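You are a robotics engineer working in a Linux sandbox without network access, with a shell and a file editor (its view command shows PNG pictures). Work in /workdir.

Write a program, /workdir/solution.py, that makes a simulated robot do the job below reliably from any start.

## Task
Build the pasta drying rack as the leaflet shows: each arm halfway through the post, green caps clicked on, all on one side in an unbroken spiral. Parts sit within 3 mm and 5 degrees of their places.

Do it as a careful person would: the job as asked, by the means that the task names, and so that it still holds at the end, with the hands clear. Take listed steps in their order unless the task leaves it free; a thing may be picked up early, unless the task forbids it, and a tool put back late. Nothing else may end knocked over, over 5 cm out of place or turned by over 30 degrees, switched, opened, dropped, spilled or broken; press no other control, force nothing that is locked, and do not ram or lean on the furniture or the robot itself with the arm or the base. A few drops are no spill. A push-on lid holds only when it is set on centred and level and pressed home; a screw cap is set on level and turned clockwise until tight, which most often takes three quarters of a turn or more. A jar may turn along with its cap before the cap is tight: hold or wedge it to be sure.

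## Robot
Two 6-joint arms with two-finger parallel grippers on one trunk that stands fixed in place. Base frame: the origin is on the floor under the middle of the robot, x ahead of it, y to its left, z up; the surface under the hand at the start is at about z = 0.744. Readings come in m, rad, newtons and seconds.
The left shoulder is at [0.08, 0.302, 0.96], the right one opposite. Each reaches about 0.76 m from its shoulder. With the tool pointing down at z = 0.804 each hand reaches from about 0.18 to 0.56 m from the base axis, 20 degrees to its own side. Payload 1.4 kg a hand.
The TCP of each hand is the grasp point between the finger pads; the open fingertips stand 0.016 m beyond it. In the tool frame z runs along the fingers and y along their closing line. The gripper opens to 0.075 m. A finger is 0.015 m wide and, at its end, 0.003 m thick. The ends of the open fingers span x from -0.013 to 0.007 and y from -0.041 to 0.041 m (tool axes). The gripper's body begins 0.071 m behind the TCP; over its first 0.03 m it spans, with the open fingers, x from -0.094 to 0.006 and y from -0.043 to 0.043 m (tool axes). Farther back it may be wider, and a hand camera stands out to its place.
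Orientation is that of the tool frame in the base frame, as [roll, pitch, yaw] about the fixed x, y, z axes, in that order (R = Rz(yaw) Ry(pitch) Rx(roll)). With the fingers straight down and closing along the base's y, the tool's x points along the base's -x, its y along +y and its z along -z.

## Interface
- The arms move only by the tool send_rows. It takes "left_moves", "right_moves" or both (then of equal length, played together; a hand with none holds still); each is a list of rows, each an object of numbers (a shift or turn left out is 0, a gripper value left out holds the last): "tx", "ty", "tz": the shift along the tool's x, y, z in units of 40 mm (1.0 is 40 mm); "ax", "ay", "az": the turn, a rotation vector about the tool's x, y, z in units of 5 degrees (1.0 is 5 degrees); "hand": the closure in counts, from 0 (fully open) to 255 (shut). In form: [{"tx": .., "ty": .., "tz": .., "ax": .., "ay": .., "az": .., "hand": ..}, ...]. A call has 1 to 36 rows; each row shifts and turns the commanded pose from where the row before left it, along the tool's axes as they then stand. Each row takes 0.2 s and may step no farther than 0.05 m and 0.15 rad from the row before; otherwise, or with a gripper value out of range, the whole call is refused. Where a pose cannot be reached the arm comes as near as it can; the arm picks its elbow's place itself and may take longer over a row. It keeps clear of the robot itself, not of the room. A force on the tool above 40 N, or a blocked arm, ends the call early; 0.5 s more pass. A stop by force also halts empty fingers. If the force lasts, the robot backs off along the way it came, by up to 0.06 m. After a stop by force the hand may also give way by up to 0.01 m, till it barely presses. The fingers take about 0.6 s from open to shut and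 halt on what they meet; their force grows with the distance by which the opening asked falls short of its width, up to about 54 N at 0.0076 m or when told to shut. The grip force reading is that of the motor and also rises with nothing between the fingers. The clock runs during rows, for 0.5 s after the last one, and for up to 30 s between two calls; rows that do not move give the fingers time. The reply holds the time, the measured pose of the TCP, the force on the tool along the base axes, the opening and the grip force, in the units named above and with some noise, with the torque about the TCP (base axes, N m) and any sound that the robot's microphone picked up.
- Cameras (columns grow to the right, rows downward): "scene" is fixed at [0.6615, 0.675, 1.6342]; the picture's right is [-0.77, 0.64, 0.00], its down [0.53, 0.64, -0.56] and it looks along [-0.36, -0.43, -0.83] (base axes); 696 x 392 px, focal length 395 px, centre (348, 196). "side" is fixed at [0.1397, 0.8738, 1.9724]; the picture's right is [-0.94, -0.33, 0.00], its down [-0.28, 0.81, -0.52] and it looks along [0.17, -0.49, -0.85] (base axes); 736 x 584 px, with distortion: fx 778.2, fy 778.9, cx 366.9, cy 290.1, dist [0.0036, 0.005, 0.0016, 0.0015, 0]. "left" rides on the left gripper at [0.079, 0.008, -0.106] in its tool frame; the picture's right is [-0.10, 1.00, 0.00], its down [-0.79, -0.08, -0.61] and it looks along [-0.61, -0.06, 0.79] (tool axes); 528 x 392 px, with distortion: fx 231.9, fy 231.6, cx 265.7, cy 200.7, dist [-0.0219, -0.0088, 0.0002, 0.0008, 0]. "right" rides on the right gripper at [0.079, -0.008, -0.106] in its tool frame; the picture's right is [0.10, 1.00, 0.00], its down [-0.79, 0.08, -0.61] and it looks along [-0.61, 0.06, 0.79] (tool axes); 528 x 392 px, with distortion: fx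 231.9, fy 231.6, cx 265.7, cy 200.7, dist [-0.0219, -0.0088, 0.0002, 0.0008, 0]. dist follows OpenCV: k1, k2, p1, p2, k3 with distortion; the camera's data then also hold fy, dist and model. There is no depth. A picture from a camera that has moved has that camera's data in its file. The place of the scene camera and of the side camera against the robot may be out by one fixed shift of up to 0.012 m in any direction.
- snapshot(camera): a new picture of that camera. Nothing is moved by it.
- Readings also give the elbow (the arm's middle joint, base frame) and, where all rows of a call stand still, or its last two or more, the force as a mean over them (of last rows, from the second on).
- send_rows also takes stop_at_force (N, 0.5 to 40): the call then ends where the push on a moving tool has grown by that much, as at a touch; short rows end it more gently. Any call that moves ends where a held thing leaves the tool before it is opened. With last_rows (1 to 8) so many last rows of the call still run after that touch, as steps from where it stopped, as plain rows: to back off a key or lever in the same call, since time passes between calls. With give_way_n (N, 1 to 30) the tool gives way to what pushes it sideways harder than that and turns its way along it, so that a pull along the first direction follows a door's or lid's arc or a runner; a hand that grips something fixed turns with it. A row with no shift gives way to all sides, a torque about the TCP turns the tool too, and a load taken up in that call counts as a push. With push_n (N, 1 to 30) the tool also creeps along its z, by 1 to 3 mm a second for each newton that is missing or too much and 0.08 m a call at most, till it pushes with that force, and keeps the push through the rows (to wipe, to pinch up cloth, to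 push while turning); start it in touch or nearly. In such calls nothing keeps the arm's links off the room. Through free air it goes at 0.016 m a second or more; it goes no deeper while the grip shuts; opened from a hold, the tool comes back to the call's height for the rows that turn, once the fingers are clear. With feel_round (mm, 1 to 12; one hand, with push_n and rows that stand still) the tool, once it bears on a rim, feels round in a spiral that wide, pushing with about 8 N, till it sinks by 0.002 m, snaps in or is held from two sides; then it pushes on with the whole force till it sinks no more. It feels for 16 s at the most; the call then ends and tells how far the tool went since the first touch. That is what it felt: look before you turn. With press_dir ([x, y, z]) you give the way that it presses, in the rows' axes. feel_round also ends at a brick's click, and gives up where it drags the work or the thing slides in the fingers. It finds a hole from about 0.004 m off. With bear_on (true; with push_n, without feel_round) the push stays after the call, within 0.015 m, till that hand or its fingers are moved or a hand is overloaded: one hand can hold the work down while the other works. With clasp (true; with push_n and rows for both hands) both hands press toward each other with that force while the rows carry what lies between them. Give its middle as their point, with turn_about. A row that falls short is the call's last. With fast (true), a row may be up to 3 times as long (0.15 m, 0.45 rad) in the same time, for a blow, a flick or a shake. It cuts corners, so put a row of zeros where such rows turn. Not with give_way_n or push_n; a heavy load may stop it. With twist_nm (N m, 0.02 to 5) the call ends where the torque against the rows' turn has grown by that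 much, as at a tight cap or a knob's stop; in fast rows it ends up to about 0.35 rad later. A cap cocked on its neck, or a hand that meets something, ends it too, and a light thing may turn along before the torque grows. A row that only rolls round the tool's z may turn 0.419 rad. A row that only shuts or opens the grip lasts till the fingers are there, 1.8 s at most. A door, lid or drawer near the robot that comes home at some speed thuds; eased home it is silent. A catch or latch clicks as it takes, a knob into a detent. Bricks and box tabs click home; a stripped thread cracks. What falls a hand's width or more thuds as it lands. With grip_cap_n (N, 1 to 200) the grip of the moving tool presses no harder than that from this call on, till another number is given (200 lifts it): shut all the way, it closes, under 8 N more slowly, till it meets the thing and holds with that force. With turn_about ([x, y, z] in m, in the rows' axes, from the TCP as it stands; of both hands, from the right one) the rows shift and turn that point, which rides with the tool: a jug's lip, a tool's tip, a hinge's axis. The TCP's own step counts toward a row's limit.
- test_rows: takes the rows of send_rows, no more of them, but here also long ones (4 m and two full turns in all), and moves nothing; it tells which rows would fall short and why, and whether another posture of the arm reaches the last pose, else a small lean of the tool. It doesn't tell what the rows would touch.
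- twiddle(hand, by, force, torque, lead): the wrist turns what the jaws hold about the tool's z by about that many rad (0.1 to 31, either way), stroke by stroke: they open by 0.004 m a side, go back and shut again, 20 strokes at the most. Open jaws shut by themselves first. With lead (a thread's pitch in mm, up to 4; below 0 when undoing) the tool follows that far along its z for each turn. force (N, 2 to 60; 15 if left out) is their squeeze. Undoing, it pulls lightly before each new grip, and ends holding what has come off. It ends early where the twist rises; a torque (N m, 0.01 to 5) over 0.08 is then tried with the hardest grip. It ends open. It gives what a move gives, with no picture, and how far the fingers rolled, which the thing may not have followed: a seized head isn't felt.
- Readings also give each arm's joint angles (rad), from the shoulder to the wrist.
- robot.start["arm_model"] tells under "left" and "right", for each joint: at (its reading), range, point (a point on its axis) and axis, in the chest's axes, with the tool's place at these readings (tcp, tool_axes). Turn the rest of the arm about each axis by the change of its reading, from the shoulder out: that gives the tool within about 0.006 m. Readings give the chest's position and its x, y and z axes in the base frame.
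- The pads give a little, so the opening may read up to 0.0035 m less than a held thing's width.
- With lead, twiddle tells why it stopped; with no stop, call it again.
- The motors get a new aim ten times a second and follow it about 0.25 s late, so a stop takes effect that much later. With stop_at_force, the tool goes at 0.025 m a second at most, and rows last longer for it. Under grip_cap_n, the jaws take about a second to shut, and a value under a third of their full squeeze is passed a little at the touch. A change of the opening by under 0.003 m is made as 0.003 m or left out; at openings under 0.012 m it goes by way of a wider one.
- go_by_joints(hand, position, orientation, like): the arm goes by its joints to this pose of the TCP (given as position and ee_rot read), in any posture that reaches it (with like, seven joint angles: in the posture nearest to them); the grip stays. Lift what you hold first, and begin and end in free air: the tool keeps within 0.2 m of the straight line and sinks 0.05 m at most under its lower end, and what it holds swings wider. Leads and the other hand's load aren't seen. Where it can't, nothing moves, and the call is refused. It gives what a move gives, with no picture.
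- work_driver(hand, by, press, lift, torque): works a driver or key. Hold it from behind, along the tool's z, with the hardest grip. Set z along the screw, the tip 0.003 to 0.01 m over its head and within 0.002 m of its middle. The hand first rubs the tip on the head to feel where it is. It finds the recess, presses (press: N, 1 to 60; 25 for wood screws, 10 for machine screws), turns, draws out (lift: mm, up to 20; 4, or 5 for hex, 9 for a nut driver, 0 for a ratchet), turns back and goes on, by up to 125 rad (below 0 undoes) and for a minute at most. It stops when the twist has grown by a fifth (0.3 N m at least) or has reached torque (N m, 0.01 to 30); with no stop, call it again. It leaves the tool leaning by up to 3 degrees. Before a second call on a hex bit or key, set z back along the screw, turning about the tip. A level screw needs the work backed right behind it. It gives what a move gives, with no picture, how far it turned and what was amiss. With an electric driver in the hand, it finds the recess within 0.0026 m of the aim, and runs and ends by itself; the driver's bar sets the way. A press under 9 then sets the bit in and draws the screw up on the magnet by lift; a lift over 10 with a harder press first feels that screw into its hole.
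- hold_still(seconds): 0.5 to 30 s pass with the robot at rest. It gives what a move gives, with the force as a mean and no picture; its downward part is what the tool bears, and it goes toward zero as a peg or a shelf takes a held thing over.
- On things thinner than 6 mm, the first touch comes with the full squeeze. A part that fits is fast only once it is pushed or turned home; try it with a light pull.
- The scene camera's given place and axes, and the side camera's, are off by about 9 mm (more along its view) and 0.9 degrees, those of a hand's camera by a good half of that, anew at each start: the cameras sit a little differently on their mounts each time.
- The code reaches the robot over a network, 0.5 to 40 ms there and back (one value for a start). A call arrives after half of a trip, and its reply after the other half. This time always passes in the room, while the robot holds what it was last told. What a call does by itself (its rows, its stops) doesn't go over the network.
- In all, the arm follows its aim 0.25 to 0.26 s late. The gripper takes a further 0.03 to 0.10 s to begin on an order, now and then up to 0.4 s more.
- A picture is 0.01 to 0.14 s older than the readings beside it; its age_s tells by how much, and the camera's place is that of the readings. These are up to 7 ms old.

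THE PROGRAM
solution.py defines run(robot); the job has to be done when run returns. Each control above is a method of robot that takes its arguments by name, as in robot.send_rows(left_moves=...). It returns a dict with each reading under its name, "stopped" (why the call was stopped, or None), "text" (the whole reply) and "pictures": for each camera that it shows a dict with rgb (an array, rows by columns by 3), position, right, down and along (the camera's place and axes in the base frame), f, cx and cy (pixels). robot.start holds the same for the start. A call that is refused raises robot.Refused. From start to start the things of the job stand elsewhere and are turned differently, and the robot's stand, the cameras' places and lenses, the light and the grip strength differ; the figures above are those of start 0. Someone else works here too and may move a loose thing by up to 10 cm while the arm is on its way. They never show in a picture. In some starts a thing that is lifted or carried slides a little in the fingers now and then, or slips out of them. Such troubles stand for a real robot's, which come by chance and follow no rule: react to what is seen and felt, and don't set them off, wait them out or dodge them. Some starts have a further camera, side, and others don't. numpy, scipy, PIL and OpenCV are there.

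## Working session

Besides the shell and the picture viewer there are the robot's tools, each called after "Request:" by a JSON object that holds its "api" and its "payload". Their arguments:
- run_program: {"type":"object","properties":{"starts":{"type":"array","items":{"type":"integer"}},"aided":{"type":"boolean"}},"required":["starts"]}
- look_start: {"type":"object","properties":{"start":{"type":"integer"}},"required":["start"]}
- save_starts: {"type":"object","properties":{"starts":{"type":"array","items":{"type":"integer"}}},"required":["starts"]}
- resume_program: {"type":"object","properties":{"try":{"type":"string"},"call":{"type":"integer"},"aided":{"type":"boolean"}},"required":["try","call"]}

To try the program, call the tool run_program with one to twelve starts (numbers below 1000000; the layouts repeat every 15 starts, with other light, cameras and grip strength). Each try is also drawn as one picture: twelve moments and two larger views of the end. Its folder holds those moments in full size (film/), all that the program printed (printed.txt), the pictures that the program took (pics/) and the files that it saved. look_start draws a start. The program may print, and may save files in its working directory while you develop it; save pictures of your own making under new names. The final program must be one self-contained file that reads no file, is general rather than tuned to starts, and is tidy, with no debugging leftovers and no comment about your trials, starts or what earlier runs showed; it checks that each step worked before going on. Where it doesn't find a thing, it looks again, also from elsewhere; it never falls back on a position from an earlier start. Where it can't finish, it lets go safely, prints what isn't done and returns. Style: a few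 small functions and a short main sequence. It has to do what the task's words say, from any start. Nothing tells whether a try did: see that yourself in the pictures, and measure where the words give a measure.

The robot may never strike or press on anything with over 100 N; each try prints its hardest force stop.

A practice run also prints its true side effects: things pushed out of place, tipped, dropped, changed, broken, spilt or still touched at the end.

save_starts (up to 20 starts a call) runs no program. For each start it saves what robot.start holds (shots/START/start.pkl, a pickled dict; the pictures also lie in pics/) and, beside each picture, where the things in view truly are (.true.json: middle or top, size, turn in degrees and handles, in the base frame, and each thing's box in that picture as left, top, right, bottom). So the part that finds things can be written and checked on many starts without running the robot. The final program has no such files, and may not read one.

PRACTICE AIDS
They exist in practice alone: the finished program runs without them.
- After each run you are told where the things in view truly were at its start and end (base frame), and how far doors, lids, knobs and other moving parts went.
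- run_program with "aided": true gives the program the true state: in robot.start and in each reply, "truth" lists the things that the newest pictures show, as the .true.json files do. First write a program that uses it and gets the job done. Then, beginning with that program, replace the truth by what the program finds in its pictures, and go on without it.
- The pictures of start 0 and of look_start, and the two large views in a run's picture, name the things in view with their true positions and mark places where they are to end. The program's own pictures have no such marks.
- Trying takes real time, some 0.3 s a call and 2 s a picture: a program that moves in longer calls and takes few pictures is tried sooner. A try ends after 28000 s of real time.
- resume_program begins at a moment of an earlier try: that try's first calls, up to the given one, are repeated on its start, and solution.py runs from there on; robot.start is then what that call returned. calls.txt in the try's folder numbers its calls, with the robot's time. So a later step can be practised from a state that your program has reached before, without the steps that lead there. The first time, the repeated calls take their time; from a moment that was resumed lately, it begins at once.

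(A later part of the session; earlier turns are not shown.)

```bash
cd /workdir && ls && wc -l src/*.py dev/*.py
```

```text
dev
pics
runs
shots
solution.py
src
start0
tmp
    95 src/a_geometry.py
   121 src/b_shapes.py
   333 src/c_vision.py
    69 src/d_armmodel.py
   118 src/e_find.py
   111 src/f_plan.py
   151 src/g_rig.py
    66 src/h_survey.py
    99 src/i_handling.py
   245 src/j_steps.py
    36 src/k_main.py
     2 src/z_dev.py
     7 dev/build.py
    44 dev/cal.py
     1 dev/cfg.py
     5 dev/chk.py
    39 dev/fitkin.py
    25 dev/geo.py
    64 dev/harness.py
    89 dev/kin.py
    14 dev/lay.py
    13 dev/lay2.py
    53 dev/mock.py
    24 dev/ov.py
    19 dev/sheet.py
  1464 dev/sol.py
    25 dev/t1.py
    11 dev/t10.py
    44 dev/t2.py
    19 dev/t3.py
    12 dev/t4.py
     7 dev/t5.py
    16 dev/t6.py
    25 dev/t7.py
    13 dev/t8.py
    14 dev/t9.py
  3493 total
```

```bash
cd /workdir && cat src/a_geometry.py src/b_shapes.py
```

```text
"""Builds the pasta drying rack: post into the base, six arms through the post, a cap on each."""
import copy
import functools
import itertools

import cv2
import numpy as np
from scipy.spatial import ConvexHull
from scipy.spatial.transform import Rotation

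LEFT, RIGHT = HANDS = ("left", "right")
X, Y, Z = np.eye(3)
DEG, MM = np.pi / 180, 0.001
inv, norm = np.linalg.inv, np.linalg.norm
LOG = CHECKPOINT = lambda *args: None  # DEV


class Setback(Exception):
    """A step did not work out."""


# ---------------------------------------------------------------- poses

def unit(v):
    return v / np.maximum(norm(v, axis=-1, keepdims=True), 1e-12)


def pose(at=(0, 0, 0), turn=(0, 0, 0)):
    """4 x 4 pose from a position and a rotation vector."""
    T = np.eye(4)
    T[:3, :3], T[:3, 3] = cv2.Rodrigues(np.asarray(turn, float))[0], at
    return T


def apply(T, points):
    return np.asarray(points) @ T[:3, :3].T + T[:3, 3]


def offset(A, B):
    """Shift and rotation vector that lead from pose A to pose B, in A's axes."""
    M = inv(A) @ B
    return np.r_[M[:3, 3], Rotation.from_matrix(M[:3, :3]).as_rotvec()]


def between(A, B, share):
    return A @ pose(*(share * offset(A, B)).reshape(2, 3))


def heading(v):
    return np.arctan2(v[1], v[0])


def wrap(angle, period=2 * np.pi):
    return (angle + period / 2) % period - period / 2


def tool_pose(at, yaw, pitch, roll=0.0):
    """Tool pose whose fingers point along the heading yaw, pitch below the horizontal."""
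    return pose(at, yaw * Z) @ pose(turn=(pitch + np.pi / 2) * Y) @ pose(turn=roll * Z)


# ---------------------------------------------------------------- arm kinematics

FOOT = {LEFT: pose([0.06, 0.3, 0.96]), RIGHT: pose([0.06, -0.3, 0.96])}
JOINT_AT = np.array([[0, 0, 0], [20, 0, 0], [0, 0, 264], [245, 0, 60], [74, 0, 0], [0, 0, 0]]) * MM
JOINT_AXIS = np.array([Z, Y, Y, Y, Z, X])
JOINT_MIN = np.array([-2.58, -1.535, -1.15, -1.535, -1.535, -2.059])
JOINT_MAX = np.array([2.58, 2.059, 1.483, 1.535, 1.535, 2.059])
TCP = pose([0.1663, 0, -0.044], np.pi / 2 * Y)


def link_poses(foot, q):
    """Poses of the six links and of the tool."""
    poses = [foot]
    for at, axis, angle in zip(JOINT_AT, JOINT_AXIS, q):
        poses.append(poses[-1] @ pose(at, axis * angle))
    return poses[1:] + [poses[-1] @ TCP]


def joints(foot, T):
    """Joint angles for a tool pose; beyond the arm's reach the elbow comes out straight."""
    wrist = inv(foot) @ T @ inv(TCP)
    at, along = wrist[:3, 3], wrist[:3, 0]
    yaw = heading(at)
    along = apply(pose(turn=-yaw * Z), along)
    pitch, side = np.arctan2(-along[2], along[0]), np.arcsin(np.clip(along[1], -1, 1))
    upper, fore, hinge = norm(JOINT_AT[2:5], axis=1)
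    out = norm(at[:2]) - JOINT_AT[1, 0] - hinge * np.cos(pitch)
    up = at[2] + hinge * np.sin(pitch)
    bend = np.arccos(np.clip((out**2 + up**2 - upper**2 - fore**2) / (2 * upper * fore), -1, 1))
    shoulder = np.arctan2(out, up) - np.arctan2(fore * np.sin(bend), upper + fore * np.cos(bend))
    elbow = bend - np.arctan2(JOINT_AT[3, 0], JOINT_AT[3, 2])
    rest = inv(pose(turn=yaw * Z) @ pose(turn=pitch * Y) @ pose(turn=side * Z)) @ wrist
    roll = np.arctan2(rest[2, 1], rest[1, 1])
    return np.array([yaw, shoulder, elbow, pitch - shoulder - elbow, side, roll])
# ---------------------------------------------------------------- shapes

class Solid:
    """A convex piece, given by its corners in mm: its planes, and points along its edges."""

    def __init__(self, corners, spacing=1.5):
        hull = ConvexHull(np.asarray(corners, float) * MM)
        self.corners = hull.points[hull.vertices]
        self.planes = np.unique(hull.equations.round(7), axis=0)
        self.middle, self.half = (self.corners.min(0) + self.corners.max(0)) / 2, np.ptp(self.corners, axis=0) / 2
        edges = []
        for face, corner in itertools.product(range(len(hull.simplices)), range(3)):
            other = hull.neighbors[face, corner]
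            normals = hull.equations[[face, other], :3]
            if other > face and normals[0] @ normals[1] < 0.9999:
                a, b = hull.points[np.delete(hull.simplices[face], corner)]
                count = int(norm(b - a) / (spacing * MM)) + 1
                edges += [[a + (b - a) * (i + 0.5) / count, *normals] for i in range(count)]
        self.edges = np.array(edges)

    def outline(self, eye):
        """The edge points (with the normals of their two faces) that bound the piece, seen from eye."""
        facing = np.einsum("ni,nki->nk", eye - self.edges[:, 0], self.edges[:, 1:]) > 0
        return self.edges[facing[:, 0] != facing[:, 1]]

    def hides(self, eye, points):
        """Whether the piece lies between the eye and each point."""
        height = self.planes[:, :3] @ eye + self.planes[:, 3]
        rate = (points - eye) @ self.planes[:, :3].T + 1e-12
        crossing = -height / rate
        enters = np.where(rate < 0, crossing, 0).max(1, initial=0)
        return enters < np.where(rate > 0, crossing, 1).min(1, initial=1)

    def distance(self, points, limit):
        """Distance of the nearest of the points, or limit if they are all farther off."""
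        x, y, z = np.abs(points - self.middle).T < (self.half + max(limit, 0))[:, None]
        near = points[x & y & z]
        return (near @ self.planes[:, :3].T + self.planes[:, 3]).max(1).min(initial=limit)


def box(xs, ys, zs, spacing=1.5):
    return Solid(list(itertools.product(xs, ys, zs)), spacing)


def rod(radius, start, end, bevels=(0, 0), sides=36, spacing=1.5, axes=(X, Y, Z), centre=(0, 0, 0)):
    """A cylinder along the third of the axes, with bevelled ends."""
    rings = {(radius - bevels[0], start), (radius, start + bevels[0]),
             (radius, end - bevels[1]), (radius - bevels[1], end)}
    corners = [[r * np.cos(a), r * np.sin(a), z]
               for r, z in rings for a in np.arange(sides) * 2 * np.pi / sides]
    return Solid(np.array(corners) @ np.array(axes) + centre, spacing)


# Sizes in mm. The base's frame lies on its top, the post's at its shoulder, an arm's in the middle
# of the finished arm (z toward the bare tip) and a cap's in its middle (z toward the closed end).
BASE_HALF, BASE_THICK, SOCKET_HALF = 100, 36, 12.5
POST_RADIUS, POST_TOP, TENON_HALF, TENON_LENGTH = 19, 264, 12, 30
HOLE_RADIUS, HOLE_HEIGHTS, HOLE_TURNS = 6.5, 118 + 24 * np.arange(6), np.arange(15, 180, 30) * DEG
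ARM_RADIUS, ARM_TIP, ARM_END = 6, 132, 140
CAP_RADIUS, CAP_HALF = 10, 11


def socket_rim():
    return np.array([[(SOCKET_HALF * side + s * np.cross(Z, side)) * MM, Z, -side]
                     for side in (X, Y, -X, -Y) for s in np.linspace(-11, 11, 15)])


def hole_rims():
    rims = []
    for height, turn in zip(HOLE_HEIGHTS, HOLE_TURNS):
        for end, a in itertools.product((0, np.pi), np.arange(24) * np.pi / 12):
            y, z = HOLE_RADIUS * np.cos(a), HOLE_RADIUS * np.sin(a)
            surface = np.array([np.sqrt(POST_RADIUS**2 - y**2), y, 0])
            rim = [(surface + (height + z) * Z) * MM, unit(surface), -unit(np.array([0, y, z]))]
            rims.append(apply(pose(turn=(turn + end) * Z), rim))
    return np.array(rims)


class Shape:
    """What a thing is made of: convex pieces, a material that shows in pictures, and rims of holes."""

    def __init__(self, solids, material=None, rims=np.zeros((0, 3, 3))):
        self.solids, self.material, self.rims = solids, material, rims
        points = np.vstack([s.corners for s in solids] + [s.edges[:, 0] for s in solids])
        self.points = points[np.unique(np.round(points / (7 * MM)), axis=0, return_index=True)[1]]
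        self.centre = (points.min(0) + points.max(0)) / 2
        self.radius = norm(points - self.centre, axis=1).max()

    def outline(self, eye):
        facing = np.sum(unit(eye - self.rims[:, 0]) * self.rims[:, 1], axis=1) > 0.4
        return np.vstack([s.outline(eye) for s in self.solids] + [self.rims[facing]])


def finger(side, sections, material=None):
    """Part of a finger whose pad lies in the plane y = 0, from sections (z, x from, x to, thickness)."""
    rings = [[[x, side * y, z] for x in (x0, x1) for y in (0, thick)] for z, x0, x1, thick in sections]
    return Shape([Solid(a + b, 2) for a, b in zip(rings, rings[1:])], material)


WOOD, GREEN, BLACK, BLUE = range(4)
BASE = Shape([box((-BASE_HALF, BASE_HALF), (-BASE_HALF, BASE_HALF), (-BASE_THICK, 0))], WOOD, socket_rim())
POST = Shape([rod(POST_RADIUS, 0, POST_TOP, (0, 2)),
              box((-TENON_HALF, TENON_HALF), (-TENON_HALF, TENON_HALF), (-TENON_LENGTH, 1))],
             WOOD, hole_rims())
ARM = Shape([rod(ARM_RADIUS, -ARM_TIP, ARM_TIP, (0, 1)),
             rod(CAP_RADIUS, -ARM_END, 2 * CAP_HALF - ARM_END, (2, 1))], WOOD)
CAP = Shape([rod(CAP_RADIUS, -CAP_HALF, CAP_HALF, (1, 2))], GREEN)
POST_REST = Shape([box((-90, 90), (-27, 27), (0, 8), 6)]
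                  + [box((x - 8, x + 8), (-27, 27), (8, 22), 6) for x in (-70, 70)])
ARM_REST = Shape([box((-95, 95), (-126, 126), (0, 8), 6)]
                 + [box((x - 8, x + 8), (-126, 126), (8, 14), 6) for x in (-70, 70)])
TRUNK = Shape([box((-150, 125), (-400, 400), (830, 895), 20), rod(35, 895, 1600, sides=8, spacing=20)])
FINGERS = {side: finger(side, [(16, -3, 5, 3), (-9, -19, 6, 7.5), (-50, -50, 7, 25), (-71, -94, 7, 27)], BLACK)
           for side in (-1, 1)}
PALM = Shape([box((-94, 6), (-45, 45), (-92, -71), 8), rod(31, -200, -85, sides=10, spacing=8, centre=(-44, 0, 0)),
              box((-100, -70), (-18, 18), (-125, -85), 8), box((-20, 85), (-12, 12), (-124, -110), 8)])
CAMERA = Shape([box((-12, 12), (-12, 12), (-24, -2), 6)])
LINKS = [Shape([box((-45, 55), (-50, 50), (-70, 35), 12)]),
         Shape([box((-32, 32), (-45, 45), (-30, 294), 12)]),
         Shape([box((-30, 70), (-35, 35), (-30, 85), 12), box((60, 275), (-35, 35), (30, 90), 12)]),
         Shape([box((-30, 40), (-35, 35), (-30, 50), 12), box((30, 105), (-32, 32), (25, 95), 12)]), None, None]
```

```bash
cd /workdir && cat src/c_vision.py src/d_armmodel.py
```

```text
# ---------------------------------------------------------------- pictures

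GAMMA = 1.5
OPPONENT = np.array([[0.3, 0.6, 0.1], [0.7, 0, -0.7], [-0.7, 1.4, -0.7]]).T
DIRECTIONS = 12


def sample(image, pixels):
    return cv2.remap(image, pixels.astype(np.float32), None, cv2.INTER_LINEAR, borderMode=cv2.BORDER_REPLICATE)


def hues(rgb):
    """Brightness, red against blue, and green against both."""
    r, g, b = np.moveaxis(rgb, 2, 0)
    level = (r + g + b) / 3 + 10
    return level, (r - b) / level, (g - (r + b) / 2) / level


def colour_cast(data):
    """How much too warm a camera's colours are, going by the blue of the table."""
    warmth = hues(cv2.blur(np.asarray(data["rgb"], np.float32), (7, 7)))[1]
    return float(np.clip(np.percentile(warmth, 3) + 0.31, -0.15, 0.1))


class Picture:
    """One camera picture, with its lens and the colour maps that the search for edges uses."""

    def __init__(self, camera, data, cast=0.0):
        self.camera = camera + " camera"
        axes = Rotation.from_matrix(np.array([data["right"], data["down"], data["along"]]).T)
        self.given_pose = pose(data["position"], axes.as_rotvec())
        self.focal = np.array([data["f"], data.get("fy", data["f"])])
        self.centre = np.array([data["cx"], data["cy"]]) - 0.5
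        self.distortion = data.get("dist", np.zeros(5))
        self.rgb = np.asarray(data["rgb"], np.float32)
        self.size = np.array(self.rgb.shape[1::-1])
        self.light = cv2.GaussianBlur((self.rgb / 255) ** GAMMA, (0, 0), 0.7)
        level, warmth, green = hues(cv2.GaussianBlur(self.rgb, (0, 0), 0.8))
        self.material = np.dstack([(warmth - cast - 0.06) / 0.18, (green - 0.045) / 0.1, (140 - level) / 50,
                                   np.minimum(cast - warmth - 0.09, 0.16 - green) / 0.1]).clip(0, 1)

    def project(self, points):
        """Pixels of points given in the camera's axes; those outside its cone land far away."""
        k1, k2, p1, p2, k3 = self.distortion
        x, y = points[:, :2].T / np.maximum(points[:, 2], 1e-4)
        r2 = x * x + y * y
        gain = 1 + r2 * (k1 + r2 * (k2 + r2 * k3))
        lens = np.c_[x * gain + 2 * p1 * x * y + p2 * (r2 + 2 * x * x),
                     y * gain + p1 * (r2 + 2 * y * y) + 2 * p2 * x * y]
        return np.where((r2 < 2.9)[:, None], lens * self.focal + self.centre, -1e3)

    def holds(self, pixels, border=4):
        return ((pixels > border) & (pixels < self.size - 1 - border)).all(1)

    def edge_distance(self):
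        """Quarter pixels to the nearest edge, and to the nearest change of material, by material and direction."""
        colours = cv2.GaussianBlur(self.rgb, (0, 0), 0.9) @ OPPONENT
        dx, dy = (cv2.Sobel(colours, -1, i, 1 - i).astype(np.int16) for i in (1, 0))
        rows, columns = np.nonzero(cv2.Canny(dx, dy, 20, 36, L2gradient=True)[3:-3, 3:-3]) + np.array(3)
        slopes = np.dstack([dx[rows, columns], dy[rows, columns]]).astype(float)
        normals = unit(slopes[np.arange(len(rows)), norm(slopes, axis=2).argmax(1)])
        normals, rows, columns = np.vstack([normals, -normals]), np.tile(rows, 2), np.tile(columns, 2)
        right, down = np.rint(2.2 * normals.T).astype(int)
        inner, outer = self.material[rows - down, columns - right], self.material[rows + down, columns + right]
        maps = np.ones((2, BLUE, DIRECTIONS, *self.size[::-1]), np.uint8)
        for direction in range(DIRECTIONS):
            facing = np.abs(wrap(heading(normals.T) - direction * 2 * np.pi / DIRECTIONS)) < 27 * DEG
            for change, material in np.ndindex(2, BLUE):
                chosen = facing & (inner[:, material] - change * outer[:, material] > 0.4)
                plane = maps[change, material, direction]
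                plane[rows[chosen], columns[chosen]] = 0
                plane[:] = np.minimum(cv2.distanceTransform(plane, cv2.DIST_L2, 3), 63) * 4
        return maps

    def edge_profiles(self, outline, steps):
        """The picture's slope at these steps across each outline point, and how like the thing's border it is."""
        along = outline.normals[:, None, ::-1] * [1.2, -1.2]

        def across(image, shift):
            at = outline.pixels[:, None] + outline.normals[:, None] * (steps + shift)[:, None]
            return sum(sample(image, at + side * along) for side in (-1, 0, 1)) / 3

        outer, inner = across(self.light, 0.75), across(self.light, -0.75)
        slope = norm((outer - inner) @ OPPONENT, axis=2)
        contrast = 255 * norm((outer ** (1 / GAMMA) - inner ** (1 / GAMMA)) @ OPPONENT, axis=2)
        peak = slope >= cv2.dilate(slope, np.ones((1, 5)))
        peak[:, [0, -1]] = False
        inside, outside = (across(self.material, shift)[np.arange(len(slope)), :, outline.materials]
                           for shift in (-2, 2))
        return slope, peak * inside * (1 - 0.3 * outside) * np.clip((contrast - 3.5) / (contrast + 6), 0, 1)


# ---------------------------------------------------------------- where everything is

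def spread(shift, turn):
    """Six standard deviations from a shift in mm and a turn in degrees (one or three of each)."""
    return np.r_[np.ones(3) * shift * MM, np.ones(3) * turn * DEG]


def twists(T):
    """The 6 x 6 matrix that carries (shift, turn) from the axes of T to those of its parent."""
    R, M = T[:3, :3], np.zeros((6, 6))
    x, y, z = T[:3, 3]
    M[:3, :3] = M[3:, 3:] = R
    M[:3, 3:] = np.array([[0, -z, y], [z, 0, -x], [-y, x, 0]]) @ R
    return M


class Frame:
    def __init__(self, index):
        self.slot = slice(6 * index, 6 * index + 6)
        self.parent, self.shape, self.reading, self.local = None, None, np.eye(4), np.eye(4)


class World:
    """A tree of frames (joints, cameras, parts) whose errors one Kalman filter estimates together."""

    SIZE = 6 * 46

    def __init__(self):
        self.frames, self.known = {}, {}
        self.error, self.covariance = np.zeros(self.SIZE), np.zeros((self.SIZE, self.SIZE))

    def copy(self):
        other = World()
        other.frames = {name: copy.copy(frame) for name, frame in self.frames.items()}
        other.covariance = self.covariance.copy()
        return other

    def become(self, other):
        self.frames, self.covariance, self.known = other.frames, other.covariance, {}

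    def put(self, name, parent, local, doubt=np.zeros(6), shape=None):
        """Creates a frame, or places it anew and forgets what was known of it."""
        frame = self.frames.setdefault(name, Frame(len(self.frames)))
        frame.parent, frame.local, frame.shape = parent, local, shape or frame.shape
        self.covariance[frame.slot] = self.covariance[:, frame.slot] = 0
        self.loosen(name, doubt)

    def loosen(self, name, doubt, about=None):
        """Allows for an unknown motion of a frame, along and round the axes of the pose about."""
        slot = self.frames[name].slot
        motion = np.diag(doubt) if about is None else twists(inv(self[name]) @ about) * doubt
        self.covariance[slot, slot] += motion @ motion.T
        self.known = {}

    def attach(self, name, parent):
        """Lets a frame ride on another parent from now on, keeping what is known of its pose."""
        frame, (T, moves), (carrier, carrier_moves) = self.frames[name], self.locate(name), self.locate(parent)
        change = np.eye(self.SIZE)
        change[frame.slot] = twists(inv(T)) @ (moves - carrier_moves)
        self.covariance = change @ self.covariance @ change.T
        frame.parent, frame.local, self.known = parent, inv(carrier) @ T, {}

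    def read(self, name, reading):
        self.frames[name].reading, self.known = reading, {}

    def locate(self, name):
        """A frame's pose, and its twist for a change of each number of the state."""
        if name is None:
            return np.eye(4), np.zeros((6, self.SIZE))
        if name not in self.known:
            frame = self.frames[name]
            T, moves = self.locate(frame.parent)
            T, moves = T @ frame.reading @ frame.local @ pose(*self.error[frame.slot].reshape(2, 3)), moves.copy()
            moves[:, frame.slot] = twists(T)
            self.known[name] = T, moves
        return self.known[name]

    def __getitem__(self, name):
        return self.locate(name)[0]

    def rides_on(self, name, carrier):
        return name == carrier or name is not None and self.rides_on(self.frames[name].parent, carrier)

    def bodies(self, carrier=None):
        return {name: (frame.shape, self[name]) for name, frame in self.frames.items()
                if frame.shape and self.rides_on(name, carrier)}

    def parts(self, carrier=None):
        return [name for name, (shape, _) in self.bodies(carrier).items() if shape.material in (WOOD, GREEN)]

    def assume(self, error):
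        self.error, self.known = error, {}

    def solve(self, jacobian, misfit):
        """State error and covariance after measurements that are scaled to unit noise."""
        used = np.flatnonzero(np.abs(jacobian).sum(0) * self.covariance.diagonal() > 0)
        J, P = jacobian[:, used], self.covariance[:, used]
        gain = P @ inv(np.eye(len(used)) + J.T @ J @ P[used])
        return gain @ (J.T @ misfit), self.covariance - gain @ (J.T @ J) @ P.T

    def commit(self, error, covariance):
        for frame in self.frames.values():
            frame.local = frame.local @ pose(*error[frame.slot].reshape(2, 3))
        self.covariance = (covariance + covariance.T) / 2
        self.assume(np.zeros(self.SIZE))

    def constrain(self, name, other, wanted, doubt, about):
        """Takes in that a frame has the wanted pose against another, within doubt along the axes of about."""
        (T, moves), other_moves = self.locate(name), self.locate(other)[1]
        jacobian = twists(inv(about)) @ (moves - other_moves)
        self.commit(*self.solve(jacobian / doubt[:, None], offset(about, wanted @ inv(T) @ about) / doubt))

    def hidden(self, eye, points):
        """Which of the points something covers, seen from eye."""
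        covered, rays = np.zeros(len(points), bool), unit(points - eye)
        for shape, T in self.bodies().values():
            towards = apply(T, shape.centre) - eye
            near = ~covered & (towards @ towards - np.maximum(rays @ towards, 0) ** 2 < shape.radius**2)
            if near.any():
                local = apply(inv(T), np.vstack([eye, points[near]]))
                covered[near] = np.any([s.hides(local[0], local[1:]) for s in shape.solids], axis=0)
        return covered


# ---------------------------------------------------------------- fitting outlines to pictures

class Outline:
    """The visible outline of some things in a picture, and how it moves with the world's state."""

    def __init__(self, world, picture, names):
        camera, camera_moves = world.locate(picture.camera)
        eye, to_camera = camera[:3, 3], inv(camera)
        edges = [self.edges_in_view(world.frames[name].shape, world[name], picture, camera) for name in names]
        owners = np.repeat(np.arange(len(names)), [len(e) for e in edges])
        points, first, second = np.vstack(edges).transpose(1, 0, 2)
        facing = np.sum(first * (eye - points), axis=1, keepdims=True) > 0
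        front, back = np.where(facing, first, second), np.where(facing, second, first)
        along = np.cross(front, back)
        out = unit(np.cross(along, points - eye))
        out *= np.sign(np.sum(out * np.cross(along, front), axis=1, keepdims=True))
        pixels = picture.project(apply(to_camera, points))
        slope = np.stack([picture.project(apply(to_camera, points + 1e-5 * axis)) - pixels
                          for axis in (X, Y, Z)], axis=2) / 1e-5
        normals = unit(np.einsum("nij,nj->ni", slope, along)[:, ::-1] * [1, -1])
        scale = np.einsum("ni,nij,nj->n", normals, slope, out)[:, None]
        lifted = points + (unit(eye - points) + front) * 0.0003
        beside = 2 * out / np.maximum(np.abs(scale), 1)
        beside += front * np.maximum(-np.sum(beside * front, axis=1, keepdims=True), 0)
        seen = ~world.hidden(eye, np.vstack([lifted, lifted + beside])).reshape(2, -1).any(0)
        self.owners, self.pixels, self.normals = owners[seen], pixels[seen], (normals * np.sign(scale))[seen]
        self.materials = np.array([world.frames[name].shape.material for name in names])[self.owners]
        slope = np.dstack([slope, np.cross(points[:, None], slope)])[seen]
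        self.motion = np.vstack([slope[self.owners == i] @ (world.locate(name)[1] - camera_moves)
                                 for i, name in enumerate(names)])
        self.points, self.out, self.scale = points[seen], out[seen], np.abs(scale[seen, 0])  # DEV

    @staticmethod
    def edges_in_view(shape, T, picture, camera):
        edges = shape.outline(apply(inv(T), camera[:3, 3])) @ T[:3, :3].T
        edges[:, 0] += T[:3, 3]
        pixels = picture.project(apply(inv(camera), edges[:, 0]))
        keep = np.unique(np.round(pixels / 4) @ [1, 1000], return_index=True)[1]
        return edges[keep[picture.holds(pixels[keep])]]


def search(world, picture, outline, breadth):
    """Moves the estimate to where the outline lies best on edges, by narrowing random trials."""
    random, weights = np.random.default_rng(0), np.bincount(outline.owners)[outline.owners] ** -0.5
    rows = random.choice(len(weights), min(len(weights), 250), replace=False, p=weights / weights.sum())
    motion = outline.motion[rows].reshape(-1, world.SIZE)
    used = np.flatnonzero(np.abs(motion).sum(0) * world.covariance.diagonal() > 0)
    values, vectors = np.linalg.eigh(world.covariance[np.ix_(used, used)])
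    root = world.covariance[:, used] @ vectors[:, values > 1e-12] / np.sqrt(values[values > 1e-12])
    _, sizes, modes = np.linalg.svd(motion @ root / np.sqrt(len(rows)), full_matrices=False)
    reach = np.percentile(norm(motion @ root, axis=1), 90) * breadth
    if reach < 0.7:
        return
    basis, sizes = root @ modes[sizes > 0.2].T, sizes[sizes > 0.2]
    effect = (motion @ basis).T
    here = np.linalg.lstsq(effect.T, motion @ world.error, rcond=None)[0]
    directions = np.rint(heading(outline.normals[rows].T) * DIRECTIONS / 2 / np.pi).astype(int) % DIRECTIONS
    trials = random.normal(size=(2000, len(sizes))) * breadth
    for blur in np.geomspace(max(reach / 2.5, 1.6), 1.1, 8):
        pixels = outline.pixels[rows] + (trials @ effect).reshape(len(trials), -1, 2)
        x, y = np.clip(np.rint(pixels), 0, picture.size - 1).astype(int).transpose(2, 0, 1)
        nearness = np.exp(-0.5 * (np.arange(256) / 4 / blur) ** 2)
        edge, border = nearness[picture.edge_distance[:, outline.materials[rows], directions, y, x]].mean(2)
        best = trials[np.argsort(0.002 * np.sum((trials + here) ** 2, axis=1) - 0.6 * edge - 0.4 * border)[:25]]
        step = np.minimum(1.2 * blur / sizes / np.sqrt(len(sizes)), 0.6)
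        trials = np.vstack([best, np.repeat(best, 16, axis=0) + random.normal(size=(400, len(sizes))) * step])
    world.assume(world.error + basis @ best[0])


def refine(world, picture, outline):
    """One Gauss-Newton step toward the nearest edges; gives the covariance and each point's miss."""
    steps = np.arange(-4, 4.1, 0.5)
    slope, strength = picture.edge_profiles(outline, steps)
    rows, best = np.arange(len(strength)), np.argmax(strength * np.exp(-steps**2 / 12), axis=1)
    before, at, after = (slope[rows, np.clip(best + i, 0, len(steps) - 1)] for i in (-1, 0, 1))
    miss = steps[best] + 0.25 * (after - before) / np.maximum(2 * at - before - after, 1e-4)
    miss = np.where(strength[rows, best] > 0.06, miss, 9)
    jacobian = np.einsum("ni,nij->nj", outline.normals, outline.motion)
    misfit = miss + jacobian @ world.error
    shared_bias = np.c_[0.3 * (outline.owners[:, None] == np.unique(outline.owners)), 0.15 * outline.normals]
    for tolerance in (4.0, 2.5, 1.8):
        weight = np.clip(1 - (miss / tolerance) ** 2, 0, 1) * strength[rows, best] / 0.7
        ways, sizes, _ = np.linalg.svd(shared_bias * weight[:, None], full_matrices=False)
        system = np.c_[jacobian, misfit] * weight[:, None]
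        system -= ways * (1 - 1 / np.hypot(1, sizes)) @ (ways.T @ system)
        error, covariance = world.solve(system[:, :-1], system[:, -1])
        miss = misfit - jacobian @ error
    world.assume(error)
    return covariance, miss


def fit(world, picture, names, needed=0.5, breadths=(1.2, 0.25)):
    """Fits things to a picture. Gives, for those in view, the share of the outline that lies on edges.

    Only things that reach the needed share change the estimate."""
    trial = world.copy()
    for breadth in (*breadths, None, None):
        outline = Outline(trial, picture, names)
        if len(outline.pixels) < 6:
            return {}
        if breadth:
            search(trial, picture, outline, breadth)
        else:
            covariance, miss = refine(trial, picture, outline)
    misses = {name: np.abs(miss[outline.owners == i]) for i, name in enumerate(names)}
    shares = {name: np.mean(m < 1.2) for name, m in misses.items() if len(m) >= 6}
    good = [name for name in shares if shares[name] >= needed]
    TRACE(trial, picture, names, outline, miss, shares)  # DEV
    if len(good) == len(shares) > 0:
        world.commit(trial.error, covariance)
    elif sum(len(misses[name]) for name in good) > 0.35 * len(miss):
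        shares.update(fit(world, picture, good, needed, breadths))
    else:
        shares = {name: min(share, 0.9 * needed) for name, share in shares.items()}
    return shares
def TRACE(*args): pass  # DEV
# ---------------------------------------------------------------- the robot's true shape

JOINT_DOUBT = np.array([0.3, 0.8, 0.3, 2.2, 2.2, 2.2])
SAG = np.array([0, 0.9, 0.55, 3.0, 6.7, 0]) * DEG
STICTION = np.array([0.17, 0.36, 0.3, 0.24, 0.22, 0.27]) * DEG
BACKLASH = 0.12 * DEG


def tool_reading(reply, hand):
    return pose(reply[hand + "_position"], Rotation.from_euler("xyz", reply[hand + "_ee_rot"]).as_rotvec())


def sag(q):
    """How far each joint bends under the hand's weight."""
    *links, tool = link_poses(pose(), q)
    levers = np.array([T[:3, 3] for T in links]) - apply(tool, [-0.044, 0, -0.09])
    axes = np.array([T[:3, :3] @ axis for T, axis in zip(links, JOINT_AXIS)])
    return SAG * (levers[:, 1] * axes[:, 0] - levers[:, 0] * axes[:, 1])


class Limb:
    """One robot arm in the world: its motors' angles, bent by sag, backlash and the estimated errors."""

    def __init__(self, world, hand, reading, camera_pose):
        self.world, self.hand, self.aim, self.aim_known = world, hand, reading, False
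        self.q, self.slack, self.width = joints(FOOT[hand], reading), 0.0, 0.075
        self.mount = inv(reading) @ camera_pose
        self.links = [f"{hand} link {i}" for i in range(6)]
        world.put(hand + " foot", None, FOOT[hand], spread((8, 8, 5), (0.4, 1.4, 0.3)))
        for i, parent in enumerate([hand + " foot"] + self.links[:-1]):
            world.put(self.links[i], parent, pose(), spread(0, JOINT_AXIS[i] * JOINT_DOUBT[i]), LINKS[i])
        world.put(hand, self.links[-1], TCP, shape=PALM)
        world.put(hand + " camera", hand, self.mount, spread(3, 0.4), CAMERA)
        for side, shape in FINGERS.items():
            world.put(f"{hand} finger {side}", hand, pose(), shape=shape)
        self.follow(reading)
        world.constrain(hand, None, reading, spread(6, 5), reading)

    def follow(self, reading):
        """Takes in a new reading of the tool's pose; the farther the arm went, the less its fine error holds."""
        q = joints(FOOT[self.hand], reading)
        self.slack = np.clip(self.slack - 0.5 * (q[0] - self.q[0]), -BACKLASH, BACKLASH)
        for name, at, axis, angle in zip(self.links, JOINT_AT, JOINT_AXIS, q + sag(q) + self.slack * np.eye(6)[0]):
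            self.world.read(name, pose(at, axis * angle))
        open_fingers(self.world, self.hand, self.width)
        moved = min(np.abs(q - self.q).max() / (8 * DEG), 1)
        if moved == 1:
            self.world.put(self.hand, self.links[-1], TCP)
        self.world.loosen(self.hand, spread(0.3, 0.08) * np.sqrt(moved))
        self.world.loosen(self.hand, spread(0, 0.06 * Z) * moved**0.25, about=FOOT[self.hand])
        self.q = q

    def offsets(self):
        return np.array([cv2.Rodrigues(self.world.frames[name].local[:3, :3])[0][:, 0] @ axis
                         for name, axis in zip(self.links, JOINT_AXIS)])

    def angles(self, T):
        """The motors' angles that truly bring the tool to this pose."""
        q = joints(self.world[self.hand + " foot"], T @ inv(self.world.frames[self.hand].local) @ TCP)
        return q - self.offsets() - sag(q)

    def poses(self, q):
        """The true poses of links and tool at these angles of the motors."""
        return link_poses(self.world[self.hand + " foot"], q + self.offsets() + sag(q))


def open_fingers(world, hand, width):
    for side in FINGERS:
        world.read(f"{hand} finger {side}", pose(side * width / 2 * Y))
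```

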